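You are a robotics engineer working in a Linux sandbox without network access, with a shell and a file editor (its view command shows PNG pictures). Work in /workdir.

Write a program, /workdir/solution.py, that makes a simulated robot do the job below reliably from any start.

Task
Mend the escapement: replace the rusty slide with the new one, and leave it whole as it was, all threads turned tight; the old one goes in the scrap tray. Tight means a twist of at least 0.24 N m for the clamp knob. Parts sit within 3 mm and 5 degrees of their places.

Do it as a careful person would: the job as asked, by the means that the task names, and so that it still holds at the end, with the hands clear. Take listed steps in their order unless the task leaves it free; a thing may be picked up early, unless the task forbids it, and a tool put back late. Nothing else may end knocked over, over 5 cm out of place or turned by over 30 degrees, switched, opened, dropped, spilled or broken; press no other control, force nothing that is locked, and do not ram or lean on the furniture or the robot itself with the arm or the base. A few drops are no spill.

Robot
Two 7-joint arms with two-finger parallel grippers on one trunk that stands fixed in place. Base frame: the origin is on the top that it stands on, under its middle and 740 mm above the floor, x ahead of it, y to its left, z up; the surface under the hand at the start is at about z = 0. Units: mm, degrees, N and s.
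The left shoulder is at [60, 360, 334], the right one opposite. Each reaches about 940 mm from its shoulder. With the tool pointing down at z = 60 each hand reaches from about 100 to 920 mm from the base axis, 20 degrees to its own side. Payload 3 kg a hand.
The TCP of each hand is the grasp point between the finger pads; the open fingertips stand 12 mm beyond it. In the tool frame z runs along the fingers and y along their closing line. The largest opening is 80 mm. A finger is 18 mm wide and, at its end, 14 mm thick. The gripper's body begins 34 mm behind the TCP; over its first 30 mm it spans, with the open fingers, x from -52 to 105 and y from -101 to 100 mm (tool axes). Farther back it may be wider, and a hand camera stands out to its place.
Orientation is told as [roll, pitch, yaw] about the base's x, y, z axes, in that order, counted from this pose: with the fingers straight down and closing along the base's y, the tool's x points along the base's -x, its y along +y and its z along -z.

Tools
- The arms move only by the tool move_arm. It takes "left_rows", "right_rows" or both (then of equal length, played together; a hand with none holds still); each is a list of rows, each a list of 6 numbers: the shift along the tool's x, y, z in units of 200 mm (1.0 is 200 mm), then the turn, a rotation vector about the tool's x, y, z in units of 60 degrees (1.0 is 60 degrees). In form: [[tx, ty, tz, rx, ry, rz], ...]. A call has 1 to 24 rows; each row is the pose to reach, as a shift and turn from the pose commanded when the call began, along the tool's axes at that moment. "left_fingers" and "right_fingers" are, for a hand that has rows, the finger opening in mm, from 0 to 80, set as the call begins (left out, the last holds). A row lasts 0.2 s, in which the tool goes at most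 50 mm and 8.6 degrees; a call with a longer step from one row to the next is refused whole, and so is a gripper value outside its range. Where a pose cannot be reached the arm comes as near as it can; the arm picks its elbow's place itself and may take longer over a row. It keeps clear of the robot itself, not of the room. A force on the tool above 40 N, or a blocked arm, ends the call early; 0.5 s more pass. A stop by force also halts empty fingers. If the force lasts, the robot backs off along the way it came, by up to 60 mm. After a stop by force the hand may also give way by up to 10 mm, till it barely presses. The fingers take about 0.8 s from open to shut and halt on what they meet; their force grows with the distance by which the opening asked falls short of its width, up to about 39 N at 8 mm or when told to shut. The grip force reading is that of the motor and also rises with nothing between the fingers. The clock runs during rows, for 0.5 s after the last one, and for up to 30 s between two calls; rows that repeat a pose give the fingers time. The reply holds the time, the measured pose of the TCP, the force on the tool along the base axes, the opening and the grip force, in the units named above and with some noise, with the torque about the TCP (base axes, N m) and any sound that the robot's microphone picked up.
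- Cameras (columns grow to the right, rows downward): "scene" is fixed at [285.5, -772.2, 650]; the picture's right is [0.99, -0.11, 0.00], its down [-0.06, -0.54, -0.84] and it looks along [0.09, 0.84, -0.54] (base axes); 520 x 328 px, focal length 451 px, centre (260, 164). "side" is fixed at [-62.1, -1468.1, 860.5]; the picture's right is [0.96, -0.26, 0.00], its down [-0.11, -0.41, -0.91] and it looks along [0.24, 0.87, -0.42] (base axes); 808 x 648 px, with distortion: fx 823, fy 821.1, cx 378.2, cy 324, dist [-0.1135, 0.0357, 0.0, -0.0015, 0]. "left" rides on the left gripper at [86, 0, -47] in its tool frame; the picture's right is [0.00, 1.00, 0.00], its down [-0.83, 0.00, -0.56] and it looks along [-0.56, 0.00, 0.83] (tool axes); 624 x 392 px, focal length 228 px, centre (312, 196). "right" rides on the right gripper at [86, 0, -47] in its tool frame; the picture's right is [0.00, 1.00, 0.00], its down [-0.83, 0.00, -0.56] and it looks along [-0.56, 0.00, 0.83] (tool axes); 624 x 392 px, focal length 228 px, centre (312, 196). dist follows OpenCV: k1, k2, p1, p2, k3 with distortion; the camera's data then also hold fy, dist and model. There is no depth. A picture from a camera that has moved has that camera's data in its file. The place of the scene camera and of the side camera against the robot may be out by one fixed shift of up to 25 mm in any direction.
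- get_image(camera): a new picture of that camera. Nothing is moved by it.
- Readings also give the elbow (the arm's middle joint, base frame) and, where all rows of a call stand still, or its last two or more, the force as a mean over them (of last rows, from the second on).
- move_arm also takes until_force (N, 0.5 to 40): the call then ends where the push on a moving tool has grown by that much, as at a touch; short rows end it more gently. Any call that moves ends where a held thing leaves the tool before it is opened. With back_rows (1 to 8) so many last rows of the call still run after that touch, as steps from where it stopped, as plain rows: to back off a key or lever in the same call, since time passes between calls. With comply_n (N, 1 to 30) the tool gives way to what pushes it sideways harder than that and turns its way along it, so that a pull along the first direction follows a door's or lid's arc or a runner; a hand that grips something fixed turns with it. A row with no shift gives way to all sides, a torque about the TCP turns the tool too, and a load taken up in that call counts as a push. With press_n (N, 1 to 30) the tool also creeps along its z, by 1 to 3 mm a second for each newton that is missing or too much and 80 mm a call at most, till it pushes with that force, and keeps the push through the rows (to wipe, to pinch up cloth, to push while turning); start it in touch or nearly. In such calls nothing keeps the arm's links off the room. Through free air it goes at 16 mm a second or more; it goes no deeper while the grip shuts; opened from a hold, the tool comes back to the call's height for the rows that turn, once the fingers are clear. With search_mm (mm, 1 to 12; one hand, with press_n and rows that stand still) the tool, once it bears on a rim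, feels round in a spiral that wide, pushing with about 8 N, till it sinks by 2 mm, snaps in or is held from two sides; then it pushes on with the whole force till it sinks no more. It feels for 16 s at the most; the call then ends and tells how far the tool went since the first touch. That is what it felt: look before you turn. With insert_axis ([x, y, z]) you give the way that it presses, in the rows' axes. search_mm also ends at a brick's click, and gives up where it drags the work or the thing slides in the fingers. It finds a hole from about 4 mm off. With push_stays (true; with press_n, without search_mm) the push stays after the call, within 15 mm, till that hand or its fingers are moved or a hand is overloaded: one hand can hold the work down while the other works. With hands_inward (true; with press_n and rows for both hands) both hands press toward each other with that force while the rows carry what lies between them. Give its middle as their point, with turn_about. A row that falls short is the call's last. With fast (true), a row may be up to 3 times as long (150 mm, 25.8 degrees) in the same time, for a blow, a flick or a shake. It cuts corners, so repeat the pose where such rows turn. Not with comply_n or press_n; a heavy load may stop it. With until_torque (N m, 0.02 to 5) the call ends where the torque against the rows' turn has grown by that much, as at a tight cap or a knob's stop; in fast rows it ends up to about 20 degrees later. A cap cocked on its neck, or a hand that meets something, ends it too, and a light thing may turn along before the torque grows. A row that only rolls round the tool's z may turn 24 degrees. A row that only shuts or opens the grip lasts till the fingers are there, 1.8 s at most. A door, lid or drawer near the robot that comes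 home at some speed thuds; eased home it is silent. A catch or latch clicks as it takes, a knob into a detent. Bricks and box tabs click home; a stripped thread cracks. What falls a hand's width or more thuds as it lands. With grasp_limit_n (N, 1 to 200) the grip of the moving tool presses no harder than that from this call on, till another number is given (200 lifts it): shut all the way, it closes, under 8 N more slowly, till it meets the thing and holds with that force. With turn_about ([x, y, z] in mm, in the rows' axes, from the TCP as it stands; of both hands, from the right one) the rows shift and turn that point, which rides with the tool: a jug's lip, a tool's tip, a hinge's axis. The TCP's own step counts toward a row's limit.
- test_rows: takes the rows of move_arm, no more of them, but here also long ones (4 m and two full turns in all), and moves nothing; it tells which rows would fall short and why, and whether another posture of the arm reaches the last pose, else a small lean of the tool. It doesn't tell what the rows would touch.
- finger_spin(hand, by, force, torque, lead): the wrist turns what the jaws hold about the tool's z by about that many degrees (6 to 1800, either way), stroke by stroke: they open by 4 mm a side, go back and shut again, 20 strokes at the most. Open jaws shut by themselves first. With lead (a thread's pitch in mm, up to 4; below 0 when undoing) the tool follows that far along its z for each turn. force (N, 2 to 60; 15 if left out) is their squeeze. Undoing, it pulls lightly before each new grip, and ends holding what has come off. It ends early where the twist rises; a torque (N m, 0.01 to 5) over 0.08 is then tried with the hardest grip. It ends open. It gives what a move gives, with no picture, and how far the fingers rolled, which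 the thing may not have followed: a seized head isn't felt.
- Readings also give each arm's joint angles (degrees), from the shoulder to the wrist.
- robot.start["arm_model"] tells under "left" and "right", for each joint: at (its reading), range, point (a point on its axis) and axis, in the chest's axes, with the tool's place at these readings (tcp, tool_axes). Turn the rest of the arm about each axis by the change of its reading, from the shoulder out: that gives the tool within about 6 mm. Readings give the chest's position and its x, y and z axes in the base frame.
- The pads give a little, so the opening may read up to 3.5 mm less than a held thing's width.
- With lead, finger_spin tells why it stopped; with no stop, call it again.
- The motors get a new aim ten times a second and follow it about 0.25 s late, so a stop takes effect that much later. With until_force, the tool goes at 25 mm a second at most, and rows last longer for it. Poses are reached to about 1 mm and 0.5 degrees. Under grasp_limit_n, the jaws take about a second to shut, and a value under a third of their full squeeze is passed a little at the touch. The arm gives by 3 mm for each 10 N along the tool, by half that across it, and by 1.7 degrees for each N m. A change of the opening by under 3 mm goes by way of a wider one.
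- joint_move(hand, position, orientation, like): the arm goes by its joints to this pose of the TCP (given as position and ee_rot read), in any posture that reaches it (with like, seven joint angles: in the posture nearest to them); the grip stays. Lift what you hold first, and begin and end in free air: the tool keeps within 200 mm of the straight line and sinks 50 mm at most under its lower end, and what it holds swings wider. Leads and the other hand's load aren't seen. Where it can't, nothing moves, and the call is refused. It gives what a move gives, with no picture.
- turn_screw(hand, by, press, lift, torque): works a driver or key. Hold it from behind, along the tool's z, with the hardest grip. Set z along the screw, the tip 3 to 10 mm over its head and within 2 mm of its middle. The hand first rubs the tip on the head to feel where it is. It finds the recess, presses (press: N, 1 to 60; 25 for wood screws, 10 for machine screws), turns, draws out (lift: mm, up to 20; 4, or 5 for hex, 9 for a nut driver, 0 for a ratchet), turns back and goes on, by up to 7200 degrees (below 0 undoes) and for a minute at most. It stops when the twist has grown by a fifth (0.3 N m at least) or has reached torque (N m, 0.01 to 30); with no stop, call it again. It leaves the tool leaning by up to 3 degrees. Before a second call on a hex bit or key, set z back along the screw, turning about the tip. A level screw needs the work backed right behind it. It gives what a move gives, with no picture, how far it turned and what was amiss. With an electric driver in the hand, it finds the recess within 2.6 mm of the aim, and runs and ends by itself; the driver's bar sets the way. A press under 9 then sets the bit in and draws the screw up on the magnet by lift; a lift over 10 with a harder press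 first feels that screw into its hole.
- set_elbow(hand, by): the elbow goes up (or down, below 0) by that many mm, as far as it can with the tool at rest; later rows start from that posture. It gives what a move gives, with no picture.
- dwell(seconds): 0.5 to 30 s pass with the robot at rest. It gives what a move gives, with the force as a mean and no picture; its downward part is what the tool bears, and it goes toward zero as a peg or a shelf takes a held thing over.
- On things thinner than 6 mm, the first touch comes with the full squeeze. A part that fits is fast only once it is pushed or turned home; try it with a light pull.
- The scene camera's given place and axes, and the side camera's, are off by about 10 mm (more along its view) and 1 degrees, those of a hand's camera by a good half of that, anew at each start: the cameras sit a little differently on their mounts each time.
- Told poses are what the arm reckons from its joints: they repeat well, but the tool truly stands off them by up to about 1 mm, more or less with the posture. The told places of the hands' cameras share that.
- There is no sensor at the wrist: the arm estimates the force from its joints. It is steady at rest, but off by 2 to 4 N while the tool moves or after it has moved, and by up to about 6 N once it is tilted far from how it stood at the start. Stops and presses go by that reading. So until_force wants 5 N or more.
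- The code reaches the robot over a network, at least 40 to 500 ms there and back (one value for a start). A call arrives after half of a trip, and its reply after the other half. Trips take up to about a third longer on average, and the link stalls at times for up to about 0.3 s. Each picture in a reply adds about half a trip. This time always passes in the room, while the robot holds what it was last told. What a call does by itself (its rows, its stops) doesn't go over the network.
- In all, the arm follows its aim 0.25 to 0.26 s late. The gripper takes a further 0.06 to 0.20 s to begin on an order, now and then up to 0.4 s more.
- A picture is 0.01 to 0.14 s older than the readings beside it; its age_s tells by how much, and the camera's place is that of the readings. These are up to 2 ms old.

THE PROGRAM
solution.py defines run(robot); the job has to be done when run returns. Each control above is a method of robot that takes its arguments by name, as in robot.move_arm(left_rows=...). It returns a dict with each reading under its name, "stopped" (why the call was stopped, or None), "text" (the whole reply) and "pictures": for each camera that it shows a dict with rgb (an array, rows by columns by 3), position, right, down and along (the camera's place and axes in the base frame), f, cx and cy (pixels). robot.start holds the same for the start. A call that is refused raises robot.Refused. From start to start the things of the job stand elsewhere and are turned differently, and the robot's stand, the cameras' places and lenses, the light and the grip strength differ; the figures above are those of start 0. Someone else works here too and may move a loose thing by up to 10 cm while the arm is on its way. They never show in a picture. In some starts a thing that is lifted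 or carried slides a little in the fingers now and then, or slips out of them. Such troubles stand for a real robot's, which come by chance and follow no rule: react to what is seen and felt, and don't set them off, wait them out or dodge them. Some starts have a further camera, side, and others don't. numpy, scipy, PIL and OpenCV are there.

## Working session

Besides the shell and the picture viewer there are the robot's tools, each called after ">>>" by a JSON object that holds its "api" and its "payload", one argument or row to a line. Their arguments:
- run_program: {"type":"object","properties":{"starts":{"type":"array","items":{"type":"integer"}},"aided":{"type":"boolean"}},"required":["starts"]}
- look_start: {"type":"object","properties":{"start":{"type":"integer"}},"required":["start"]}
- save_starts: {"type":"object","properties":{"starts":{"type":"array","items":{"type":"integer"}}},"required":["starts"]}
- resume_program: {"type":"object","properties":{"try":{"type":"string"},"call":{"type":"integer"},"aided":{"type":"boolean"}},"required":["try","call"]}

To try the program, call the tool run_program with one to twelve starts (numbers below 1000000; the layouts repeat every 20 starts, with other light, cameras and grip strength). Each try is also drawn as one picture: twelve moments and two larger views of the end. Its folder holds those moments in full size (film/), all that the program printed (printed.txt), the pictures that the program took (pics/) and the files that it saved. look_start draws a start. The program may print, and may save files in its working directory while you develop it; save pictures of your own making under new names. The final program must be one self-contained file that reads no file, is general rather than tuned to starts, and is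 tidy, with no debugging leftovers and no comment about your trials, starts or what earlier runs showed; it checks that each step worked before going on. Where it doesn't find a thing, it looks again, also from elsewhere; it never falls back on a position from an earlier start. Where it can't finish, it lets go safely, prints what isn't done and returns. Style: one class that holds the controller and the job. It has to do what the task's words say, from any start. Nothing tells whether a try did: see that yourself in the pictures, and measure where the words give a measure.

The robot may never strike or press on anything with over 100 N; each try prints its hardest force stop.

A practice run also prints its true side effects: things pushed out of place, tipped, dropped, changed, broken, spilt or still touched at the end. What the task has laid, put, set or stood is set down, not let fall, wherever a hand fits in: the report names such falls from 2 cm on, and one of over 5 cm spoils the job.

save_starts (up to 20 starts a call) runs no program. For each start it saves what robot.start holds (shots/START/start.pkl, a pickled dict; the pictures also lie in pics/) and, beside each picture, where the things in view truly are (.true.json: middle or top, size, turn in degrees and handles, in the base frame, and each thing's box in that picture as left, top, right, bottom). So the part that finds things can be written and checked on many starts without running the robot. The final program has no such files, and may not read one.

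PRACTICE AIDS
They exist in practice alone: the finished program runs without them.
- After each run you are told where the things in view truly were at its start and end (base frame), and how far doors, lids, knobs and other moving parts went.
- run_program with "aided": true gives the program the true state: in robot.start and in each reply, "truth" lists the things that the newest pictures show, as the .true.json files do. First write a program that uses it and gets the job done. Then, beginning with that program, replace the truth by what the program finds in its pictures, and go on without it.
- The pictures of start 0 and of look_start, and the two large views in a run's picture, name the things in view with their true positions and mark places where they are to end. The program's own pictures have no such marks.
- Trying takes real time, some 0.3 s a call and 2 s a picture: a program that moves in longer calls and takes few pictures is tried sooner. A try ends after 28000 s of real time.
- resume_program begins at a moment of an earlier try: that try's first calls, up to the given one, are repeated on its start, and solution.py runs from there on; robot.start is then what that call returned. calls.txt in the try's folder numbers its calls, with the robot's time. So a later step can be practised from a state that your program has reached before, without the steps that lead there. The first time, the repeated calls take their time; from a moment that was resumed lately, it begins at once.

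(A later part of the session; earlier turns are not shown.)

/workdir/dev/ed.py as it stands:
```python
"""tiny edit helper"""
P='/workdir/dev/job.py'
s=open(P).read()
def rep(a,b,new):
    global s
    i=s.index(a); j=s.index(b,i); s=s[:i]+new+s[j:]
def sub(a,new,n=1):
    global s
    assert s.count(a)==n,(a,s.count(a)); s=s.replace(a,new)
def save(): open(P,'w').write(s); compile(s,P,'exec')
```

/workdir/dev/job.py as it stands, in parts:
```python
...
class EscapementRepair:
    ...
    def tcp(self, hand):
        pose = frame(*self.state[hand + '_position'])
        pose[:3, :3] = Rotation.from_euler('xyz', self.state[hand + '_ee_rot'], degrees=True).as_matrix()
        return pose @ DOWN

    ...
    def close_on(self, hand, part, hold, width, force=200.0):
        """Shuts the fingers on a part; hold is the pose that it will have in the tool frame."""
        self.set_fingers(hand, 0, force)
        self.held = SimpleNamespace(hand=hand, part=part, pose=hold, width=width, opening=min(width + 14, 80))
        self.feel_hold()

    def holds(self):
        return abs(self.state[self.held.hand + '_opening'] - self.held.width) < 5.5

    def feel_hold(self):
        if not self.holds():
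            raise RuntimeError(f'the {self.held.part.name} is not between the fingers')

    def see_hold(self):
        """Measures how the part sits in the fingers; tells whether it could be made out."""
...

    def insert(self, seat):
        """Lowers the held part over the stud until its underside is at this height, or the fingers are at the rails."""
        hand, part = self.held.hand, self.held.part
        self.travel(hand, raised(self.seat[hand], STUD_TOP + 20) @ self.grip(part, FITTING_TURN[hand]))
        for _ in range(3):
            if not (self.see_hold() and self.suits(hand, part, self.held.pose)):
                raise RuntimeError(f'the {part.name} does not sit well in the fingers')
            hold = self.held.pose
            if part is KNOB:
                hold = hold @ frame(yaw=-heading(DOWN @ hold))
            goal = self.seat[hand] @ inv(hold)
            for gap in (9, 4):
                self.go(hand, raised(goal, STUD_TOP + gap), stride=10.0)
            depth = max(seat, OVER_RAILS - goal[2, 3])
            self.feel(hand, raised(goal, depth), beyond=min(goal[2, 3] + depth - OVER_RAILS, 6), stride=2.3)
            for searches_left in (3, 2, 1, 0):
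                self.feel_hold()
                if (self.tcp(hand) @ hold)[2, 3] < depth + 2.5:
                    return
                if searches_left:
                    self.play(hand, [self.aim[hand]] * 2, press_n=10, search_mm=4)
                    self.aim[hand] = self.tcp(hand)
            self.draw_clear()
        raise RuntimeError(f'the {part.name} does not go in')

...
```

>>> {"api": "run_program", "payload": {
  "starts": [120,121,122,123,124,125,126,127,128,129,131,132],
  "aided": true
}}

```text
start 120: the program ran to its end; ended at 542 s after 329 calls; force stops 0; side effects: none; picture: runs/041_start120/film.png
truly, at the start (base frame, mm): new slide middle [241.0, -173.0, 10.0], turned 3.0 degrees; cover plate middle [240.0, -20.0, 68.0], turned -90.0 degrees; clamp knob middle [240.0, -20.0, 87.0], turned -90.0 degrees; rusty slide middle [240.0, -20.0, 52.0], turned -90.0 degrees; scrap tray top [210.0, 260.0, 4.0], turned -90.0 degrees; leaflet middle [447.0, 195.0, 133.0], turned -74.0 degrees
truly, at the end (base frame, mm): new slide middle [240.0, -20.0, 52.0], turned -90.0 degrees; cover plate middle [239.0, -20.0, 68.0], turned -90.0 degrees; clamp knob middle [240.0, -20.0, 87.0], turned -3.0 degrees; rusty slide middle [208.0, 260.0, 14.0], turned -30.0 degrees; scrap tray top [210.0, 260.0, 4.0], turned -90.0 degrees; leaflet middle [447.0, 195.0, 133.0], turned -74.0 degrees; scrap tray middle [210.0, 260.0, 15.0], turned -90.0 degrees
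The escapement is mended.
t 541.9 calls 329

start 121: the program ran to its end; ended at 547 s after 343 calls; force stops 1, the hardest at 40 N; side effects: none; picture: runs/041_start121/film.png
truly, at the start (base frame, mm): new slide middle [280.0, -323.0, 10.0], turned 171.0 degrees; cover plate middle [290.0, -120.0, 68.0], turned -90.0 degrees; clamp knob middle [290.0, -120.0, 87.0], turned -90.0 degrees; rusty slide middle [290.0, -120.0, 52.0], turned -90.0 degrees; scrap tray top [260.0, 160.0, 4.0], turned -90.0 degrees; leaflet middle [542.0, 139.0, 133.0], turned -100.0 degrees; scrap tray middle [260.0, 160.0, 15.0], turned -90.0 degrees
truly, at the end (base frame, mm): new slide middle [290.0, -119.0, 52.0], turned -90.0 degrees; cover plate middle [290.0, -120.0, 68.0], turned -90.0 degrees; clamp knob middle [290.0, -120.0, 87.0], turned 2.0 degrees; rusty slide middle [260.0, 160.0, 14.0], turned -30.0 degrees; scrap tray top [260.0, 160.0, 4.0], turned -90.0 degrees; scrap tray middle [260.0, 160.0, 15.0], turned -90.0 degrees; leaflet middle [542.0, 139.0, 133.0], turned -100.0 degrees
The escapement is mended.
t 547.0 calls 343

start 122: the program ran to its end; ended at 574 s after 320 calls; force stops 0; side effects: none; picture: runs/041_start122/film.png
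truly, at the start (base frame, mm): new slide middle [475.0, -187.0, 10.0], turned 31.0 degrees; cover plate middle [340.0, -70.0, 68.0], turned -90.0 degrees; clamp knob middle [340.0, -70.0, 87.0], turned -90.0 degrees; scrap tray top [310.0, 210.0, 4.0], turned -90.0 degrees; leaflet middle [528.0, 249.0, 133.0], turned -90.0 degrees; scrap tray middle [310.0, 210.0, 15.0], turned -90.0 degrees
truly, at the end (base frame, mm): new slide middle [340.0, -70.0, 52.0], turned -90.0 degrees; cover plate middle [340.0, -70.0, 68.0], turned -89.0 degrees; clamp knob middle [340.0, -70.0, 87.0], turned -60.0 degrees; rusty slide middle [312.0, 209.0, 14.0], turned -150.0 degrees; scrap tray top [310.0, 210.0, 4.0], turned -90.0 degrees; scrap tray middle [310.0, 210.0, 15.0], turned -90.0 degrees; leaflet middle [528.0, 249.0, 133.0], turned -90.0 degrees
The escapement is mended.
t 573.4 calls 320

start 123: the program ran to its end; ended at 494 s after 318 calls; force stops 0; side effects: none; picture: runs/041_start123/film.png
truly, at the start (base frame, mm): new slide middle [229.0, -144.0, 10.0], turned -158.0 degrees; cover plate middle [340.0, -20.0, 68.0], turned -90.0 degrees; clamp knob middle [340.0, -20.0, 87.0], turned -90.0 degrees; rusty slide middle [340.0, -20.0, 52.0], turned -90.0 degrees; scrap tray top [310.0, 260.0, 4.0], turned -90.0 degrees; leaflet middle [563.0, 333.0, 133.0], turned -87.0 degrees; scrap tray middle [310.0, 260.0, 15.0], turned -90.0 degrees
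truly, at the end (base frame, mm): new slide middle [340.0, -19.0, 52.0], turned -90.0 degrees; cover plate middle [341.0, -21.0, 68.0], turned -90.0 degrees; clamp knob middle [340.0, -20.0, 87.0], turned 2.0 degrees; rusty slide middle [311.0, 259.0, 14.0], turned -150.0 degrees; scrap tray top [310.0, 260.0, 4.0], turned -90.0 degrees; scrap tray middle [310.0, 260.0, 15.0], turned -90.0 degrees
The escapement is mended.
t 494.4 calls 318

start 124: the program ran to its end; ended at 618 s after 326 calls; force stops 0; side effects: none; picture: runs/041_start124/film.png
truly, at the start (base frame, mm): new slide middle [264.0, -176.0, 10.0], turned 158.0 degrees; cover plate middle [240.0, -20.0, 68.0], turned -90.0 degrees; clamp knob middle [240.0, -20.0, 87.0], turned -90.0 degrees; rusty slide middle [240.0, -20.0, 52.0], turned -90.0 degrees; scrap tray top [210.0, 260.0, 4.0], turned -90.0 degrees; leaflet middle [453.0, 176.0, 133.0], turned -98.0 degrees; scrap tray middle [210.0, 260.0, 15.0], turned -90.0 degrees
truly, at the end (base frame, mm): new slide middle [240.0, -20.0, 52.0], turned -90.0 degrees; cover plate middle [239.0, -20.0, 68.0], turned -90.0 degrees; clamp knob middle [240.0, -20.0, 87.0], turned 3.0 degrees; rusty slide middle [209.0, 260.0, 14.0], turned -30.0 degrees; scrap tray top [210.0, 260.0, 4.0], turned -90.0 degrees; leaflet middle [453.0, 176.0, 133.0], turned -98.0 degrees; scrap tray middle [210.0, 260.0, 15.0], turned -90.0 degrees
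The escapement is mended.
t 618.2 calls 326

start 125: the program ran to its end; ended at 602 s after 326 calls; force stops 0; side effects: none; picture: runs/041_start125/film.png
truly, at the start (base frame, mm): new slide middle [299.0, -251.0, 10.0], turned -170.0 degrees; cover plate middle [340.0, -120.0, 68.0], turned -90.0 degrees; clamp knob middle [340.0, -120.0, 87.0], turned -90.0 degrees; rusty slide middle [340.0, -120.0, 52.0], turned -90.0 degrees; scrap tray top [310.0, 160.0, 4.0], turned -90.0 degrees; leaflet middle [575.0, 288.0, 133.0], turned -84.0 degrees; scrap tray middle [310.0, 160.0, 15.0], turned -90.0 degrees
truly, at the end (base frame, mm): new slide middle [340.0, -120.0, 52.0], turned -90.0 degrees; cover plate middle [340.0, -121.0, 67.0], turned -90.0 degrees; clamp knob middle [340.0, -120.0, 87.0], turned -5.0 degrees; rusty slide middle [309.0, 160.0, 14.0], turned -30.0 degrees; scrap tray middle [310.0, 160.0, 15.0], turned -90.0 degrees
325 the new slide has moved
The escapement is mended.
t 601.9 calls 326

start 126: the program ran to its end; ended at 491 s after 323 calls; force stops 0; side effects: none; picture: runs/041_start126/film.png
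truly, at the start (base frame, mm): new slide middle [456.0, -118.0, 10.0], turned -114.0 degrees; cover plate middle [290.0, -70.0, 68.0], turned -90.0 degrees; clamp knob middle [290.0, -70.0, 87.0], turned -90.0 degrees; scrap tray top [260.0, 210.0, 4.0], turned -90.0 degrees; leaflet middle [536.0, 185.0, 133.0], turned -84.0 degrees
truly, at the end (base frame, mm): new slide middle [290.0, -70.0, 52.0], turned -90.0 degrees; cover plate middle [290.0, -70.0, 68.0], turned -90.0 degrees; clamp knob middle [290.0, -70.0, 87.0], turned 1.0 degrees; scrap tray top [260.0, 210.0, 4.0], turned -90.0 degrees; scrap tray middle [260.0, 210.0, 15.0], turned -90.0 degrees; leaflet middle [536.0, 185.0, 133.0], turned -84.0 degrees
321 the clamp knob has moved
The escapement is mended.
t 491.2 calls 323

start 127: the program ran to its end; ended at 546 s after 330 calls; force stops 0; side effects: none; picture: runs/041_start127/film.png
truly, at the start (base frame, mm): new slide middle [266.0, -273.0, 10.0], turned -148.0 degrees; cover plate middle [290.0, -120.0, 68.0], turned -90.0 degrees; clamp knob middle [290.0, -120.0, 87.0], turned -90.0 degrees; rusty slide middle [290.0, -120.0, 52.0], turned -90.0 degrees; scrap tray top [260.0, 160.0, 4.0], turned -90.0 degrees; leaflet middle [561.0, 135.0, 133.0], turned -102.0 degrees
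truly, at the end (base frame, mm): cover plate middle [290.0, -120.0, 68.0], turned -90.0 degrees; clamp knob middle [290.0, -120.0, 87.0], turned 1.0 degrees; rusty slide middle [260.0, 160.0, 14.0], turned -149.0 degrees; scrap tray top [260.0, 160.0, 4.0], turned -90.0 degrees; scrap tray middle [260.0, 160.0, 15.0], turned -90.0 degrees; leaflet middle [561.0, 135.0, 133.0], turned -102.0 degrees
The escapement is mended.
t 545.5 calls 330

start 128: the program ran to its end; ended at 493 s after 324 calls; force stops 0; side effects: none; picture: runs/041_start128/film.png
truly, at the start (base frame, mm): new slide middle [433.0, -275.0, 10.0], turned 39.0 degrees; cover plate middle [340.0, -120.0, 68.0], turned -90.0 degrees; clamp knob middle [340.0, -120.0, 87.0], turned -90.0 degrees; scrap tray top [310.0, 160.0, 4.0], turned -90.0 degrees; leaflet middle [591.0, 163.0, 133.0], turned -94.0 degrees; scrap tray middle [310.0, 160.0, 15.0], turned -90.0 degrees
truly, at the end (base frame, mm): new slide middle [340.0, -120.0, 52.0], turned -90.0 degrees; cover plate middle [341.0, -120.0, 67.0], turned -90.0 degrees; clamp knob middle [340.0, -120.0, 87.0], turned -7.0 degrees; rusty slide middle [311.0, 160.0, 14.0], turned -30.0 degrees; scrap tray top [310.0, 160.0, 4.0], turned -90.0 degrees; scrap tray middle [310.0, 160.0, 15.0], turned -90.0 degrees; leaflet middle [591.0, 163.0, 133.0], turned -94.0 degrees
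The escapement is mended.
t 492.9 calls 324

start 129: the program ran to its end; ended at 545 s after 323 calls; force stops 0; side effects: none; picture: runs/041_start129/film.png
truly, at the start (base frame, mm): new slide middle [478.0, 17.0, 10.0], turned 80.0 degrees; cover plate middle [290.0, 30.0, 68.0], turned -90.0 degrees; clamp knob middle [290.0, 30.0, 87.0], turned -90.0 degrees; scrap tray top [260.0, 310.0, 4.0], turned -90.0 degrees; leaflet middle [546.0, 322.0, 133.0], turned -73.0 degrees; scrap tray middle [260.0, 310.0, 15.0], turned -90.0 degrees
truly, at the end (base frame, mm): new slide middle [290.0, 29.0, 52.0], turned -90.0 degrees; cover plate middle [290.0, 30.0, 68.0], turned -90.0 degrees; clamp knob middle [290.0, 30.0, 87.0], turned 1.0 degrees; rusty slide middle [260.0, 310.0, 14.0], turned -150.0 degrees; scrap tray top [260.0, 310.0, 4.0], turned -90.0 degrees; scrap tray middle [260.0, 310.0, 15.0], turned -90.0 degrees; leaflet middle [546.0, 322.0, 133.0], turned -73.0 degrees
The escapement is mended.
t 544.7 calls 323

start 131: the program ran to its end; ended at 514 s after 320 calls; force stops 0; side effects: none; picture: runs/041_start131/film.png
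truly, at the start (base frame, mm): new slide middle [478.0, -127.0, 10.0], turned 116.0 degrees; cover plate middle [340.0, -120.0, 68.0], turned -90.0 degrees; clamp knob middle [340.0, -120.0, 87.0], turned -90.0 degrees; rusty slide middle [340.0, -120.0, 52.0], turned -90.0 degrees; scrap tray top [310.0, 160.0, 4.0], turned -90.0 degrees; leaflet middle [597.0, 230.0, 133.0], turned -80.0 degrees
truly, at the end (base frame, mm): new slide middle [340.0, -120.0, 52.0], turned -90.0 degrees; cover plate middle [340.0, -120.0, 68.0], turned -90.0 degrees; clamp knob middle [340.0, -120.0, 87.0], turned -122.0 degrees; rusty slide middle [311.0, 160.0, 14.0], turned -150.0 degrees; scrap tray middle [310.0, 160.0, 15.0], turned -90.0 degrees
The escapement is mended.
t 514.0 calls 320

start 132: the program ran to its end; ended at 660 s after 374 calls; force stops 0; side effects: none; picture: runs/041_start132/film.png
truly, at the start (base frame, mm): new slide middle [188.0, -239.0, 10.0], turned 158.0 degrees; cover plate middle [240.0, 30.0, 68.0], turned -90.0 degrees; clamp knob middle [240.0, 30.0, 87.0], turned -90.0 degrees; scrap tray top [210.0, 310.0, 4.0], turned -90.0 degrees; leaflet middle [483.0, 292.0, 133.0], turned -81.0 degrees; scrap tray middle [210.0, 310.0, 15.0], turned -90.0 degrees
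truly, at the end (base frame, mm): new slide middle [240.0, 30.0, 52.0], turned -90.0 degrees; cover plate middle [239.0, 29.0, 68.0], turned -90.0 degrees; clamp knob middle [240.0, 30.0, 87.0], turned -61.0 degrees; rusty slide middle [211.0, 288.0, 14.0], turned -59.0 degrees; scrap tray top [210.0, 310.0, 4.0], turned -90.0 degrees; scrap tray middle [210.0, 310.0, 15.0], turned -90.0 degrees; leaflet middle [483.0, 292.0, 133.0], turned -81.0 degrees
317 the left hand was stopped on its way down
The escapement is mended.
t 660.1 calls 374
```

```bash
cd /workdir; grep 'passed its limit' -B7 -A3 runs/041_start121/log.txt | grep -v ' truth \| fit ' | sed 's/  */ /g' | cut -c1-230; echo; W=240 dev/L 041 132 296 345 | grep -v ' test \|best_in' | head -30
```

```text
 309 < hold True <-0.2 -0.2 -12.5|0.1 0.6 179.9>
 310 #195 R 3 [289.5, -120.5, 107.1] [0.2, 0.9, 89.4] F [-0.9, 0.7, -0.7] Tz 0.11 op 41.5 41.8 j [29, -6, 19, 168, 4, 18, -46] 
 311 #196 R 2 [291.6, -120.6, 102.5] [0.2, 0.9, 89.5] F [0.0, 0.3, -1.1] Tz 0.07 op 41.5 42.4 j [28, -4, 19, 168, 3, 17, -45] 
 314 #197 R 16 {'until_force': 8.0} [290.9, -120.9, 79.8] [0.1, 0.5, 89.4] F [-0.8, 0.9, -1.1] Tz 0.16 op 41.5 42.4 j [27, 1, 18, 167, -4, 12, -41] STOP stopped in row 12 (right hand): the force on the tool changed by as much as w
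 331 #198 R 2 {'press_n': 10, 'search_mm': 4} [289.7, -120.0, 78.8] [0.1, 0.7, 89.6] F [0.7, -2.0, 10.1] Tz -0.03 op 41.5 42.2 j [26, 2, 19, 167, -5, 12, -40] ['the right tool went since the first touch: [-1.1, 0.7, -1.1]']
 333 #199 R 2 {'press_n': 10, 'search_mm': 4} [290.2, -119.1, 78.7] [0.1, 0.8, 89.6] F [-0.2, -0.2, 0.5] Tz -0.07 op 41.5 41.9 j [26, 2, 19, 167, -5, 12, -39] STOP stopped in row 2 (right hand): the force on the tool passed its li
 338 #200 R 2 {'press_n': 10, 'search_mm': 4} [291.2, -120.2, 79.0] [0.1, 0.7, 89.2] F [-1.1, 1.0, -1.0] Tz -0.13 op 41.5 42.6 j [26, 2, 19, 167, -5, 12, -39] STOP stopped in row 2 (right hand): it sank and bears again, or is held
 338 > draw_clear 
 340 #201 R 8 {'until_force': 20} [290.8, -120.6, 118.5] [0.2, 0.8, 89.3] F [-1.1, 0.5, -2.1] Tz 0.05 op 41.5 42.3 j [29, -8, 20, 168, 7, 21, -48] 

 299 #172 R 0 {'hand': 'right','position': [467.9608960093865,-524.8269011030013,450.0],'orientation': [0,0,-22.0],'like': [-22,0,0,120,0,70,0.0]} [468,-524.7,449.7] [0,0.3,-21.9] F [1,2.6,-0.1] Tz -0.03 op 37.8 0.0 j [-23,-22,1,124,0,78,0]
 299 > swing left -77.53 
 302 #173 L 0 {'hand': 'left','position': [155.01317466879937,-69.61901335876212,450.0],'orientation': [0,0,-77.52937585200968],'like': [77.52937585200968,0,0,120,0,70,0.0]} [154.6,-70.1,450.0] [0.3,0,-77.8] F [1.8,0.3,-1.9] Tz -0.16 op 50.
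 302 < choose_grip {merit=33.16 hand=left goal=<192.8 -240.4 17.0|0.0 0.0 178.3 v> hold=<0.0 0.0 -17.0|0.0 0.0 0.0> width=24 opening=48.00}
 302 > travel left <192.8 -240.4 102.0|0.0 0.0 178.3 v> {'fingers': 48.0}
 308 #175 L 20 {f: 48.0} [192.6,-240.1,101.8] [0,-0.4,178.7] F [0.8,0.8,-0.6] Tz 0.06 op 48.2 0.0 j [59,32,19,112,-15,38,-94] 
 308 > look_again left new slide 
 308 > spot new slide [view176] 
 308 < spot <187.6 -239.1 0.0|0.0 0.0 158.7>
 314 #177 L 18 {'until_force': 10} [187.2,-238.9,45.1] [0.1,-0.4,178.7] F [1.9,-0.3,-1.1] Tz -0.1 op 48.2 0.0 j [18,75,70,106,-80,67,-62] 
 314 > look_again left new slide 
 316 #179 L 2 [187.2,-238.9,45.1] [0,-0.4,178.7] F [1.4,-0.5,-1.4] Tz -0.1 op 48.2 0.1 j [18,75,70,106,-80,67,-62] 
 317 #180 L 9 {'until_force': 10} [187.2,-238.9,45.1] [0,-0.4,178.7] F [0.9,-0.9,-1.2] Tz -0.1 op 48.2 0.0 j [18,75,70,106,-80,67,-62] 
 317 !! raised in pick_up RuntimeError('the left hand was stopped on its way down')
 317 > recover 
 318 #181 L 7 [187.2,-238.6,86.5] [0.1,-0.4,178.7] F [-0.5,1.4,-2.1] Tz -0.19 op 48.2 0.0 j [16,72,74,108,-77,70,-63] 
 321 #183 L 6 [236.6,-239.1,150.0] [0,-0.4,178.7] F [0.9,-0.2,-0.9] Tz -0.05 op 48.2 0.1 j [11,69,79,105,-72,75,-69] 
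 324 #184 L 11 [238.1,28.4,150.2] [-0.1,-0.1,178.7] F [1,0.2,-1.0] Tz -0.18 op 48.2 0.2 j [-40,66,94,153,-75,70,-70] 
 324 > swing left -61.52 
 327 #185 L 13 [237.1,28.4,370.1] [-0.1,-0.2,178.7] F [1,0.2,-1.8] Tz -0.1 op 48.2 0.0 j [-43,67,126,140,-48,93,-76] 
 331 #186 L 0 {'hand': 'left','position': [269.79493015203496,-26.763606460720098,450.0],'orientation': [0,0,-61.522953237452526],'like': [61.522953237452526,0,0,120,0,70,0.0]} [269.3,-26.5,449.6] [0.1,0.1,-61.4] F [-0.1,0.2,-3.3] Tz -0.04 
 331 > fit_in new slide 
 331 > pick_up new slide 
 331 > choose_grip new slide 
 331 < choose_grip {merit=0.34 hand=left goal=<192.1 -240.4 16.5|-0.0 40.0 -21.7 v> hold=<7.1 0.0 -15.5|0.0 40.0 180.0> width=24 opening=38.00}
 331 > travel left <192.1 -240.4 101.5|-0.0 40.0 -21.7 v> {'fingers': 38.0}
 338 #192 L 18 {f: 38.0} [191.9,-240.9,102.2] [-0.4,39.9,-22.2] F [-0.5,1.2,-0.5] Tz 0.06 op 38.2 0.0 j [63,45,8,87,23,78,37] 
 338 > look_again left new slide 
 342 #194 L 18 {'until_force': 10} [192.7,-241.4,44.8] [-0.4,39.9,-22.2] F [-1.8,1.7,-1.4] Tz 0.21 op 38.2 0.1 j [63,51,8,85,23,74,35] 
 342 > look_again left new slide 
```

```bash
cd /workdir; W=250 dev/L 041 121 296 356 t | grep -v ' test \|best_in\| fit ' | sed 's/ j \[[^]]*\]//' | cut -c1-220 | head -40
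```

```text
 298 #187 R 17 {'until_force': 10} [450.2,-359.1,41.4] [0.1,-0.1,89.1] F [-1,-0.1,-0.3] Tz 0.14 op 55.8 0.1 
 298 > look_again right cover plate 
 298 truth [('new s',[290,-119,52.0],-90,0),('cover',[450,-359,5.0],-90,0),('clamp',[450,-238,15.0],30,0),('rusty',[260,160,14.0],-30,0)]
 299 #189 R 2 [449.8,-360.6,39.7] [0.1,-0.2,89.1] F [-1,1.7,0.5] Tz 0.1 op 55.8 0.1 
 301 #190 R 9 {'until_force': 10} [449.9,-360.3,13.5] [0.1,-0.1,89.1] F [-0.8,-0.7,1.1] Tz 0.15 op 55.8 0.1 
 302 #191 R 1 {gl: 200,f: 0.0} [449.6,-360.3,13.3] [0.1,-0.1,89.1] F [-0.5,0.3,0.1] Tz 0.1 op 41.8 42.7 
 302 > draw_clear 
 304 #192 R 4 {'until_force': 20} [450.3,-360.5,28.4] [0.1,-0.1,89.1] F [-0.1,-0.3,-3.3] Tz 0.03 op 41.8 42.9 
 304 > insert 63 
 304 > travel right <290.9 -121.5 119.5|0.0 0.0 89.3 v> 
 309 #193 R 21 [290.5,-121.1,119.3] [0,-0.1,89.4] F [0.5,0.4,-1.4] Tz -0.08 op 41.8 42.2 
 309 truth [('new s',[290,-119,52.0],-90,0),('cover',[290,-121,111.0],-90,0),('clamp',[450,-238,15.0],30,0),('rusty',[260,160,14.0],-30,0),('scrap',[260,160,15.0],-90,0)]
 309 < hold True <-0.2 -0.2 -12.5|0.1 0.6 179.9>
 310 #195 R 3 [289.5,-120.5,107.1] [0.2,0.9,89.4] F [-0.9,0.7,-0.7] Tz 0.11 op 41.5 41.8 
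 311 #196 R 2 [291.6,-120.6,102.5] [0.2,0.9,89.5] F [0,0.3,-1.1] Tz 0.07 op 41.5 42.4 
 314 #197 R 16 {'until_force': 8.0} [290.9,-120.9,79.8] [0.1,0.5,89.4] F [-0.8,0.9,-1.1] Tz 0.16 op 41.5 42.4 STOP r 12 (right hand): force
 331 #198 R 2 {'press_n': 10,'search_mm': 4} [289.7,-120,78.8] [0.1,0.7,89.6] F [0.7,-2,10.1] Tz -0.03 op 41.5 42.2 ['the right tool went since the first touch: [-1.1,0.7,-1.1]']
 333 #199 R 2 {'press_n': 10,'search_mm': 4} [290.2,-119.1,78.7] [0.1,0.8,89.6] F [-0.2,-0.2,0.5] Tz -0.07 op 41.5 41.9 STOP r 2 (right hand): the force on the tool passed its limit at 40 N (the readings are from after t
 338 #200 R 2 {'press_n': 10,'search_mm': 4} [291.2,-120.2,79.0] [0.1,0.7,89.2] F [-1.1,1,-1.0] Tz -0.13 op 41.5 42.6 STOP r 2 (right hand): it sank and bears again,or is held from two sides; 
 338 > draw_clear 
 340 #201 R 8 {'until_force': 20} [290.8,-120.6,118.5] [0.2,0.8,89.3] F [-1.1,0.5,-2.1] Tz 0.05 op 41.5 42.3 
 340 truth [('new s',[290,-119,52.0],-90,0),('cover',[290,-121,107.0],-90,0),('clamp',[450,-238,15.0],30,0),('rusty',[260,160,14.0],-30,0),('scrap',[260,160,15.0],-90,0)]
 340 < hold True <-0.7 -0.2 -16.1|-0.2 0.5 179.8>
 342 #203 R 2 [290.7,-120.7,111.1] [0.1,0.3,89.7] F [-0.8,-0.4,-0.6] Tz -0.07 op 41.5 42.6 
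 343 #204 R 2 [290.3,-121.3,106.1] [-0.3,0.4,89.4] F [-0.4,-0.3,-1.9] Tz -0.03 op 41.5 42.3 
 346 #205 R 16 {'until_force': 8.0} [290.3,-120.1,79.0] [-0.2,0.4,89.4] F [-0.2,-0.6,0.8] Tz -0.03 op 41.5 42.0 STOP r 14 (right hand): force
 347 #206 R 1 {gl: 200,f: 56.0} [290.4,-121.4,78.8] [-0.2,0.4,89.4] F [0.8,0.1,-1.6] Tz 0.01 op 55.8 0.1 
 349 #207 R 5 [290.4,-120.8,129.8] [-0.1,0.7,89.4] F [-0.5,0.4,-0.8] Tz -0.03 op 55.8 0.0 
 349 > check_seated right cover plate 
 349 truth [('new s',[290,-119,52.0],-90,0),('cover',[290,-120,68.0],-90,0),('clamp',[450,-238,15.0],30,0),('rusty',[260,160,14.0],-30,0),('scrap',[260,160,15.0],-90,0)]
 349 > fit_in clamp knob 
 349 > pick_up clamp knob 
 349 > choose_grip clamp knob 
 349 > swing right -22.00 
 352 #209 R 14 [290.4,-119.8,370.2] [-0.1,0.6,89.5] F [-1.2,0.1,-1.5] Tz -0.05 op 55.8 0.0 
 355 #210 R 0 {'hand': 'right','position': [467.9608960093865,-524.8269011030013,450.0],'orientation': [0,0,-22.0],'like': [-22,0,0,120,0,70,0.0]} [468.3,-523.5,450.2] [0.2,0.2,-22.0] F [-1.4,-0.4,-0.8] Tz 0.07 op 55.8 0
 355 > swing left -56.91 
```

```bash
cd /workdir/dev && python3 - <<'EOF'
from ed import *
sub('''                self.feel_hold()
                if (self.tcp(hand) @ hold)[2, 3] < depth + 2.5:
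                    return
''','''                if self.is_down(depth) or (self.see_hold() and self.is_down(depth)):
                    return
''')
sub('''    def insert(self, seat):''','''    def is_down(self, height):
        """Whether the underside of the held part has come down to this height."""
        self.feel_hold()
        return (self.tcp(self.held.hand) @ self.held.pose)[2, 3] < height + 2.5

    def insert(self, seat):''')
save()
EOF
python3 unused.py; cd ..; dev/mk
```

```text
[] 1320
```

>>> {"api": "run_program", "payload": {
  "starts": [133,134,135,136,137,138,139,140,141,142,143,150],
  "aided": true
}}

```text
start 133: the program ran to its end; ended at 483 s after 321 calls; force stops 0; side effects: none; picture: runs/042_start133/film.png
truly, at the start (base frame, mm): new slide middle [184.0, -173.0, 10.0], turned 70.0 degrees; cover plate middle [340.0, -20.0, 68.0], turned -90.0 degrees; clamp knob middle [340.0, -20.0, 87.0], turned -90.0 degrees; scrap tray top [310.0, 260.0, 4.0], turned -90.0 degrees; leaflet middle [536.0, 328.0, 133.0], turned -73.0 degrees; scrap tray middle [310.0, 260.0, 15.0], turned -90.0 degrees
truly, at the end (base frame, mm): new slide middle [340.0, -20.0, 52.0], turned -90.0 degrees; cover plate middle [341.0, -20.0, 67.0], turned -90.0 degrees; clamp knob middle [340.0, -20.0, 87.0], turned -3.0 degrees; rusty slide middle [309.0, 260.0, 14.0], turned -30.0 degrees; scrap tray top [310.0, 260.0, 4.0], turned -90.0 degrees; scrap tray middle [310.0, 260.0, 15.0], turned -90.0 degrees; leaflet middle [536.0, 328.0, 133.0], turned -73.0 degrees
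The escapement is mended.
t 483.4 calls 321

start 134: the program ran to its end; ended at 610 s after 358 calls; force stops 0; side effects: none; picture: runs/042_start134/film.png
truly, at the start (base frame, mm): new slide middle [226.0, -318.0, 10.0], turned -179.0 degrees; cover plate middle [240.0, -120.0, 68.0], turned -90.0 degrees; clamp knob middle [240.0, -120.0, 87.0], turned -90.0 degrees; rusty slide middle [240.0, -120.0, 52.0], turned -90.0 degrees; scrap tray top [210.0, 160.0, 4.0], turned -90.0 degrees; leaflet middle [509.0, 152.0, 133.0], turned -104.0 degrees
truly, at the end (base frame, mm): new slide middle [240.0, -121.0, 52.0], turned -90.0 degrees; cover plate middle [240.0, -120.0, 68.0], turned -90.0 degrees; clamp knob middle [240.0, -120.0, 87.0], turned 4.0 degrees; rusty slide middle [208.0, 160.0, 14.0], turned -29.0 degrees; scrap tray middle [210.0, 160.0, 15.0], turned -90.0 degrees; leaflet middle [509.0, 152.0, 133.0], turned -104.0 degrees
313 the new slide has moved
The escapement is mended.
t 609.9 calls 358

start 135: the program ran to its end; ended at 716 s after 415 calls; force stops 0; side effects: none; picture: runs/042_start135/film.png
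truly, at the start (base frame, mm): new slide middle [180.0, -165.0, 10.0], turned 155.0 degrees; cover plate middle [290.0, -70.0, 68.0], turned -90.0 degrees; clamp knob middle [290.0, -70.0, 87.0], turned -90.0 degrees; scrap tray top [260.0, 210.0, 4.0], turned -90.0 degrees; leaflet middle [573.0, 124.0, 133.0], turned -84.0 degrees
truly, at the end (base frame, mm): new slide middle [290.0, -70.0, 52.0], turned -90.0 degrees; cover plate middle [291.0, -69.0, 67.0], turned -90.0 degrees; clamp knob middle [290.0, -70.0, 87.0], turned -4.0 degrees; rusty slide middle [261.0, 210.0, 14.0], turned -30.0 degrees; scrap tray top [260.0, 210.0, 4.0], turned -90.0 degrees; leaflet middle [573.0, 124.0, 133.0], turned -84.0 degrees; scrap tray middle [260.0, 210.0, 15.0], turned -90.0 degrees
305 the left hand did not arrive (stopped in row 7 (left hand): the held thing left the tool; the commanded pose is now the measured one)
350 the new slide is not where it was
495 the cover plate has moved
The escapement is mended.
t 716.0 calls 415

start 136: the program ran to its end; ended at 489 s after 323 calls; force stops 0; side effects: none; picture: runs/042_start136/film.png
truly, at the start (base frame, mm): new slide middle [417.0, -81.0, 10.0], turned -63.0 degrees; cover plate middle [290.0, -120.0, 68.0], turned -90.0 degrees; clamp knob middle [290.0, -120.0, 87.0], turned -90.0 degrees; scrap tray top [260.0, 160.0, 4.0], turned -90.0 degrees; leaflet middle [483.0, 236.0, 133.0], turned -92.0 degrees; scrap tray middle [260.0, 160.0, 15.0], turned -90.0 degrees
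truly, at the end (base frame, mm): new slide middle [290.0, -121.0, 52.0], turned -90.0 degrees; cover plate middle [290.0, -119.0, 68.0], turned -90.0 degrees; clamp knob middle [290.0, -120.0, 87.0], turned -1.0 degrees; rusty slide middle [260.0, 160.0, 14.0], turned -30.0 degrees; scrap tray top [260.0, 160.0, 4.0], turned -90.0 degrees; scrap tray middle [260.0, 160.0, 15.0], turned -90.0 degrees
The escapement is mended.
t 489.4 calls 323

start 137: the program ran to its end; ended at 540 s after 315 calls; force stops 0; side effects: none; picture: runs/042_start137/film.png
truly, at the start (base frame, mm): new slide middle [355.0, -215.0, 10.0], turned -85.0 degrees; cover plate middle [240.0, -70.0, 68.0], turned -90.0 degrees; clamp knob middle [240.0, -70.0, 87.0], turned -90.0 degrees; rusty slide middle [240.0, -70.0, 52.0], turned -90.0 degrees; scrap tray top [210.0, 210.0, 4.0], turned -90.0 degrees; leaflet middle [482.0, 126.0, 133.0], turned -82.0 degrees
truly, at the end (base frame, mm): new slide middle [240.0, -70.0, 52.0], turned -90.0 degrees; cover plate middle [239.0, -70.0, 68.0], turned -90.0 degrees; clamp knob middle [240.0, -70.0, 87.0], turned 0.0 degrees; rusty slide middle [207.0, 210.0, 14.0], turned -30.0 degrees; scrap tray top [210.0, 210.0, 4.0], turned -90.0 degrees; leaflet middle [482.0, 126.0, 133.0], turned -82.0 degrees; scrap tray middle [210.0, 210.0, 15.0], turned -90.0 degrees
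The escapement is mended.
t 540.2 calls 315

start 138: the program ran to its end; ended at 617 s after 380 calls; force stops 0; side effects: none; picture: runs/042_start138/film.png
truly, at the start (base frame, mm): new slide middle [533.0, -27.0, 10.0], turned -96.0 degrees; cover plate middle [340.0, -20.0, 68.0], turned -90.0 degrees; clamp knob middle [340.0, -20.0, 87.0], turned -90.0 degrees; rusty slide middle [340.0, -20.0, 52.0], turned -90.0 degrees; scrap tray top [310.0, 260.0, 4.0], turned -90.0 degrees; leaflet middle [541.0, 253.0, 133.0], turned -86.0 degrees; scrap tray middle [310.0, 260.0, 15.0], turned -90.0 degrees
truly, at the end (base frame, mm): new slide middle [340.0, -20.0, 52.0], turned -90.0 degrees; cover plate middle [341.0, -21.0, 68.0], turned -90.0 degrees; clamp knob middle [340.0, -20.0, 87.0], turned -4.0 degrees; rusty slide middle [310.0, 261.0, 14.0], turned -150.0 degrees; scrap tray top [310.0, 260.0, 4.0], turned -90.0 degrees; leaflet middle [541.0, 253.0, 133.0], turned -86.0 degrees; scrap tray middle [310.0, 260.0, 15.0], turned -90.0 degrees
264 the new slide is not where it was
The escapement is mended.
t 617.0 calls 380

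start 139: the program ran to its end; ended at 486 s after 325 calls; force stops 0; side effects: none; picture: runs/042_start139/film.png
truly, at the start (base frame, mm): new slide middle [136.0, -97.0, 10.0], turned 22.0 degrees; cover plate middle [290.0, -20.0, 68.0], turned -90.0 degrees; clamp knob middle [290.0, -20.0, 87.0], turned -90.0 degrees; rusty slide middle [290.0, -20.0, 52.0], turned -90.0 degrees; scrap tray top [260.0, 260.0, 4.0], turned -90.0 degrees; leaflet middle [507.0, 389.0, 133.0], turned -86.0 degrees
truly, at the end (base frame, mm): new slide middle [290.0, -20.0, 52.0], turned -90.0 degrees; cover plate middle [290.0, -21.0, 68.0], turned -90.0 degrees; clamp knob middle [290.0, -20.0, 87.0], turned -61.0 degrees; rusty slide middle [260.0, 261.0, 14.0], turned -30.0 degrees; scrap tray top [260.0, 260.0, 4.0], turned -90.0 degrees; scrap tray middle [260.0, 260.0, 15.0], turned -90.0 degrees
317 the clamp knob has moved
The escapement is mended.
t 486.3 calls 325

start 140: the program ran to its end; ended at 530 s after 327 calls; force stops 0; side effects: none; picture: runs/042_start140/film.png
truly, at the start (base frame, mm): new slide middle [241.0, -173.0, 10.0], turned 3.0 degrees; cover plate middle [240.0, -20.0, 68.0], turned -90.0 degrees; clamp knob middle [240.0, -20.0, 87.0], turned -90.0 degrees; scrap tray top [210.0, 260.0, 4.0], turned -90.0 degrees; leaflet middle [447.0, 195.0, 133.0], turned -74.0 degrees; scrap tray middle [210.0, 260.0, 15.0], turned -90.0 degrees
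truly, at the end (base frame, mm): new slide middle [240.0, -19.0, 52.0], turned -90.0 degrees; cover plate middle [240.0, -20.0, 68.0], turned -90.0 degrees; clamp knob middle [240.0, -20.0, 87.0], turned 3.0 degrees; rusty slide middle [209.0, 260.0, 14.0], turned -30.0 degrees; scrap tray top [210.0, 260.0, 4.0], turned -90.0 degrees; leaflet middle [447.0, 195.0, 133.0], turned -74.0 degrees; scrap tray middle [210.0, 260.0, 15.0], turned -90.0 degrees
The escapement is mended.
t 530.4 calls 327

start 141: the program ran to its end; ended at 534 s after 331 calls; force stops 0; side effects: none; picture: runs/042_start141/film.png
truly, at the start (base frame, mm): new slide middle [280.0, -323.0, 10.0], turned 171.0 degrees; cover plate middle [290.0, -120.0, 68.0], turned -90.0 degrees; clamp knob middle [290.0, -120.0, 87.0], turned -90.0 degrees; scrap tray top [260.0, 160.0, 4.0], turned -90.0 degrees; leaflet middle [542.0, 139.0, 133.0], turned -100.0 degrees; scrap tray middle [260.0, 160.0, 15.0], turned -90.0 degrees
truly, at the end (base frame, mm): new slide middle [290.0, -120.0, 52.0], turned -90.0 degrees; cover plate middle [290.0, -120.0, 68.0], turned -90.0 degrees; clamp knob middle [290.0, -120.0, 87.0], turned -2.0 degrees; rusty slide middle [262.0, 160.0, 14.0], turned -150.0 degrees; scrap tray top [260.0, 160.0, 4.0], turned -90.0 degrees; scrap tray middle [260.0, 160.0, 15.0], turned -90.0 degrees; leaflet middle [542.0, 139.0, 133.0], turned -100.0 degrees
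318 the cover plate has moved
The escapement is mended.
t 534.0 calls 331

start 142: the program ran to its end; ended at 566 s after 365 calls; force stops 0; side effects: none; picture: runs/042_start142/film.png
truly, at the start (base frame, mm): new slide middle [475.0, -187.0, 10.0], turned 31.0 degrees; cover plate middle [340.0, -70.0, 68.0], turned -90.0 degrees; clamp knob middle [340.0, -70.0, 87.0], turned -90.0 degrees; scrap tray top [310.0, 210.0, 4.0], turned -90.0 degrees; leaflet middle [528.0, 249.0, 133.0], turned -90.0 degrees; scrap tray middle [310.0, 210.0, 15.0], turned -90.0 degrees
truly, at the end (base frame, mm): new slide middle [340.0, -70.0, 52.0], turned -90.0 degrees; cover plate middle [340.0, -69.0, 67.0], turned -90.0 degrees; clamp knob middle [340.0, -70.0, 87.0], turned -7.0 degrees; rusty slide middle [308.0, 210.0, 14.0], turned -30.0 degrees; scrap tray top [310.0, 210.0, 4.0], turned -90.0 degrees; scrap tray middle [310.0, 210.0, 15.0], turned -90.0 degrees; leaflet middle [528.0, 249.0, 133.0], turned -90.0 degrees
502 the clamp knob is not seen in its place
The escapement is mended.
t 565.6 calls 365

start 143: the program ran to its end; ended at 506 s after 318 calls; force stops 0; side effects: none; picture: runs/042_start143/film.png
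truly, at the start (base frame, mm): new slide middle [229.0, -144.0, 10.0], turned -158.0 degrees; cover plate middle [340.0, -20.0, 68.0], turned -90.0 degrees; clamp knob middle [340.0, -20.0, 87.0], turned -90.0 degrees; scrap tray top [310.0, 260.0, 4.0], turned -90.0 degrees; leaflet middle [563.0, 333.0, 133.0], turned -87.0 degrees; scrap tray middle [310.0, 260.0, 15.0], turned -90.0 degrees
truly, at the end (base frame, mm): new slide middle [340.0, -19.0, 52.0], turned -90.0 degrees; cover plate middle [341.0, -20.0, 68.0], turned -90.0 degrees; clamp knob middle [340.0, -20.0, 87.0], turned -1.0 degrees; rusty slide middle [309.0, 260.0, 14.0], turned -150.0 degrees; scrap tray top [310.0, 260.0, 4.0], turned -90.0 degrees; scrap tray middle [310.0, 260.0, 15.0], turned -90.0 degrees
The escapement is mended.
t 506.3 calls 318

start 150: the program ran to its end; ended at 659 s after 327 calls; force stops 0; side effects: none; picture: runs/042_start150/film.png
truly, at the start (base frame, mm): new slide middle [196.0, -137.0, 10.0], turned 143.0 degrees; cover plate middle [240.0, 30.0, 68.0], turned -90.0 degrees; clamp knob middle [240.0, 30.0, 87.0], turned -90.0 degrees; rusty slide middle [240.0, 30.0, 52.0], turned -90.0 degrees; scrap tray top [210.0, 310.0, 4.0], turned -90.0 degrees; leaflet middle [484.0, 296.0, 133.0], turned -95.0 degrees
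truly, at the end (base frame, mm): new slide middle [240.0, 31.0, 52.0], turned -90.0 degrees; cover plate middle [240.0, 30.0, 68.0], turned -90.0 degrees; clamp knob middle [240.0, 30.0, 87.0], turned -2.0 degrees; rusty slide middle [210.0, 301.0, 14.0], turned -30.0 degrees; scrap tray top [210.0, 310.0, 4.0], turned -90.0 degrees; scrap tray middle [210.0, 310.0, 15.0], turned -90.0 degrees; leaflet middle [484.0, 296.0, 133.0], turned -95.0 degrees
The escapement is mended.
t 659.1 calls 327
```

```bash
cd /workdir; W=220 dev/L 042 142 490 570 t | grep -v ' test \|best_in\|grip_knob' | sed 's/ j \[[^]]*\]//' | cut -c1-190 | grep -v 'fit clamp knob \[view...,' | head -50; W=200 dev/S 042 135 295 420; W=200 dev/S 042 138 250 330
```

```text
 490 #304 L 1 [341.1,-70.2,91.6] [0,0.3,-37.4] F [-3.1,0.2,-1.4] Tz -0.09 op 50.1 0.1 
 490 truth [('new s',[340,-70,52.0],-90,0),('cover',[340,-69,68.0],-90,0),('clamp',[340,-70,87.0],9,0),('rusty',[308,210,14.0],-30,0),('scrap',[310,210,15.0],-90,0)]
 490 fit clamp knob [view305] <340.4 -70.3 77.0|0.0 0.0 -109.8> -> [<339.7 -69.6 73.0|0.0 0.0 -112.4>,0.91] 0.1s
 490 fit clamp knob [view305] <340.4 -70.3 77.0|0.0 0.0 -89.8> -> [<339.7 -69.6 73.0|0.0 0.0 -112.3>,0.91] 0.1s
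 490 fit clamp knob [view305] <340.4 -70.3 77.0|0.0 0.0 -69.8> -> [<339.7 -69.6 73.0|0.0 0.0 -52.4>,0.91] 0.1s
 490 < see_knob [73.00,-22.50]
 491 #306 L 2 [340.6,-70.2,91.9] [0,0.3,-51.8] F [-1,0,-0.6] Tz 0.08 op 50.1 0.0 
 493 #307 L 1 {gl: 200,f: 0.0} [340.3,-70.4,91.8] [0,0.3,-51.8] F [-5,0.3,1.3] Tz -0.07 op 35.1 36.8 
 494 #308 L 24 {'until_torque': 0.5} [340.2,-70.4,91.7] [0,0.1,-53.6] F [-1.2,-1.1,-1.1] Tz 0.09 op 35.1 37.2 STOP r 3 (left hand): the torque grew by the amount asked; 
 495 #309 L 1 {gl: 200,f: 50.0} [340.3,-70.4,91.7] [0,0.1,-53.2] F [-0.6,1.4,1.1] Tz 0.06 op 50.1 0.1 
 496 #310 L 1 [340.2,-70.4,91.6] [0,0.1,-52.1] F [-1.7,0.3,1.5] Tz 0.04 op 50.1 0.1 
 496 truth [('new s',[340,-70,52.0],-90,0),('cover',[340,-69,68.0],-90,0),('clamp',[340,-70,87.0],7,0),('rusty',[308,210,14.0],-30,0),('scrap',[310,210,15.0],-90,0)]
 496 fit clamp knob [view311] <340.4 -70.3 77.0|0.0 0.0 -109.8> -> [<339.9 -69.8 72.8|0.0 0.0 -113.4>,1.01] 0.1s
 496 fit clamp knob [view311] <340.4 -70.3 77.0|0.0 0.0 -89.8> -> [<339.9 -69.8 72.8|0.0 0.0 -113.4>,1.01] 0.1s
 496 fit clamp knob [view311] <340.4 -70.3 77.0|0.0 0.0 -69.8> -> [<339.9 -69.8 72.8|0.0 0.0 -53.5>,1.01] 0.1s
 496 < see_knob [72.79,-23.55]
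 497 #312 L 2 [340.3,-70.3,91.6] [0,0.1,-53.0] F [-1.7,1.3,1.2] Tz 0.03 op 50.1 0.0 
 498 #313 L 1 {gl: 200,f: 0.0} [340.2,-70.4,91.6] [0,0.1,-53.0] F [-0.5,0.7,1.9] Tz 0.18 op 35.1 36.9 
 500 #314 L 24 {'until_torque': 0.5} [340.2,-70.4,91.5] [-0.1,0.1,-56.0] F [-4.5,-0.1,0.1] Tz -0.45 op 35.1 36.8 STOP r 3 (left hand): the torque grew by the amount asked; 
 500 #315 L 1 {gl: 200,f: 50.0} [340.3,-70.4,91.4] [-0.1,0.1,-55.4] F [-2.5,-0.6,-1.2] Tz 0.01 op 50.1 0.1 
 502 #316 L 4 [339.6,-70.1,130.5] [-0.1,0.1,-55.4] F [-3.1,-0.4,0.0] Tz 0.0 op 50.1 0.0 
 502 > check_seated left cover plate 
 502 truth [('new s',[340,-70,52.0],-90,0),('cover',[340,-69,68.0],-90,0),('clamp',[340,-70,87.0],4,0),('rusty',[308,210,14.0],-30,0),('scrap',[310,210,15.0],-90,0)]
 502 fit cover plate [view317] <340.4 -70.3 63.0|0.0 0.0 -89.8> -> [<341.1 -70.0 62.6|-0.2 -0.3 -89.7>,0.84] 0.0s
 502 > check_seated left clamp knob 
 502 truth [('new s',[340,-70,52.0],-90,0),('cover',[340,-69,68.0],-90,0),('clamp',[340,-70,87.0],4,0),('rusty',[308,210,14.0],-30,0),('scrap',[310,210,15.0],-90,0)]
 502 fit clamp knob [view318] <340.4 -70.3 72.5|0.0 0.0 -89.8> -> [<339.0 -68.5 74.2|-0.9 -0.1 -115.5>,1.05] 0.1s
 502 !! raised in check_seated RuntimeError('the clamp knob is not seen in its place')
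 502 > recover 
 504 #319 L 3 [340.6,-70.1,150.1] [-0.1,0.1,-55.4] F [-1.2,0.8,0.9] Tz -0.07 op 50.1 0.1 
 504 > locate clamp knob 
 504 > overview left 420 -120 
 504 > travel left <420.0 -210.0 380.0|0.0 20.0 0.0 v> {'fingers': 80}
 508 #320 L 16 {f: 80.0} [421,-209.2,380.0] [0.3,19.9,0.8] F [-1.7,-0.3,-0.2] Tz -0.05 op 80.0 0.0 
 508 truth [('new s',[340,-70,52.0],-90,0),('cover',[340,-69,68.0],-90,0),('clamp',[340,-70,87.0],4,0),('rusty',[308,210,14.0],-30,0)]
 508 > travel left <420.0 -120.0 380.0|0.0 20.0 0.0 v> {'fingers': 80}
 510 #322 L 8 {f: 80.0} [420.3,-119.6,380.1] [-0.1,20,0.6] F [-4.1,0.8,-0.4] Tz 0.0 op 80.0 0.0 
 510 truth [('new s',[340,-70,52.0],-90,0),('cover',[340,-69,68.0],-90,0),('clamp',[340,-70,87.0],4,0),('rusty',[308,210,14.0],-30,0)]
 510 > travel left <420.0 -30.0 380.0|0.0 20.0 0.0 v> {'fingers': 80}
 513 #324 L 8 {f: 80.0} [420.1,-29.7,379.9] [-0.1,20,0.0] F [-0.6,-0.3,1.0] Tz 0.0 op 80.0 0.0 
 513 truth [('new s',[340,-70,52.0],-90,0),('cover',[340,-69,68.0],-90,0),('clamp',[340,-70,87.0],4,0),('rusty',[308,210,14.0],-30,0)]
 513 < overview [view323,view321,view325]
 513 > refresh_places [view323,view321,view325] 
 513 > spot scrap tray [view323,view321,view325] 
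 513 fit scrap tray [view323,view321,view325] <310.8 213.9 0.0|0.0 0.0 90.0> -> [<311.5 208.6 0.0|0.0 0.0 90.1>,0.92] 0.0s
 513 < spot <311.5 208.6 0.0|0.0 0.0 90.1>
 513 > spot rusty slide [view323,view321,view325] 
 513 fit rusty slide [view323,view321,view325] <308.2 215.2 0.0|0.0 0.0 149.0> -> [<307.1 214.9 0.0|0.0 0.0 144.3>,0.78] 0.1s
 513 < spot <307.1 214.9 0.0|0.0 0.0 -35.7>
 513 > spot clamp knob [view323,view321,view325] [50,50,50,50,50..] 
 303 > insert 42 
 305 #176 L 21 [204.9,-145.1,76.9] [0.5,0.1,-179.7] F [-0.7,0.5,1.0] Tz -0.07 op 0.0 33.6 j [78,22,-4,132,4,25,-108] STOP r 7 (left hand): the held thing left the tool
 305 !! raised in travel ('the left hand did not arrive (r 7 (left hand): the held thing left the tool
 334 < LOCATED new slide <182.6 -165.1 0.0|0.0 0.0 152.0> TRUE [[182,-165,10.0],152,0]
 334 < choose_grip {merit=25.42 hand=left goal=<182.6 -165.1 17.0|0.0 0.0 172.0 v> hold=<0.0 0.0 -17.0|0.0 0.0 0.0> width=24
 350 !! raised in look_again ('the new slide is not where it was')
 254 < choose_grip {merit=-10.12 hand=right goal=<536.1 -43.7 19.0|-10.0 0.0 83.7 v> hold=<20.0 0.0 -19.0|0.0 0.0 180.0> width=24
 264 !! raised in look_again ('the new slide is not where it was')
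 300 < LOCATED new slide <619.6 -26.0 0.0|0.0 0.0 -81.4> TRUE [[620,-26,10.0],-82,0]
 312 < choose_grip {merit=1.26 hand=right goal=<619.9 -28.4 16.6|0.0 -20.0 98.6 v> hold=<-3.4 0.0 -16.4|0.0 -20.0 180.0> width=24
 330 < carry_over <600.0 -60.0 0.0|0.0 0.0 134.7>
 330 < hold True <-5.2 -0.1 -17.1|-0.1 -22.0 179.8>
```

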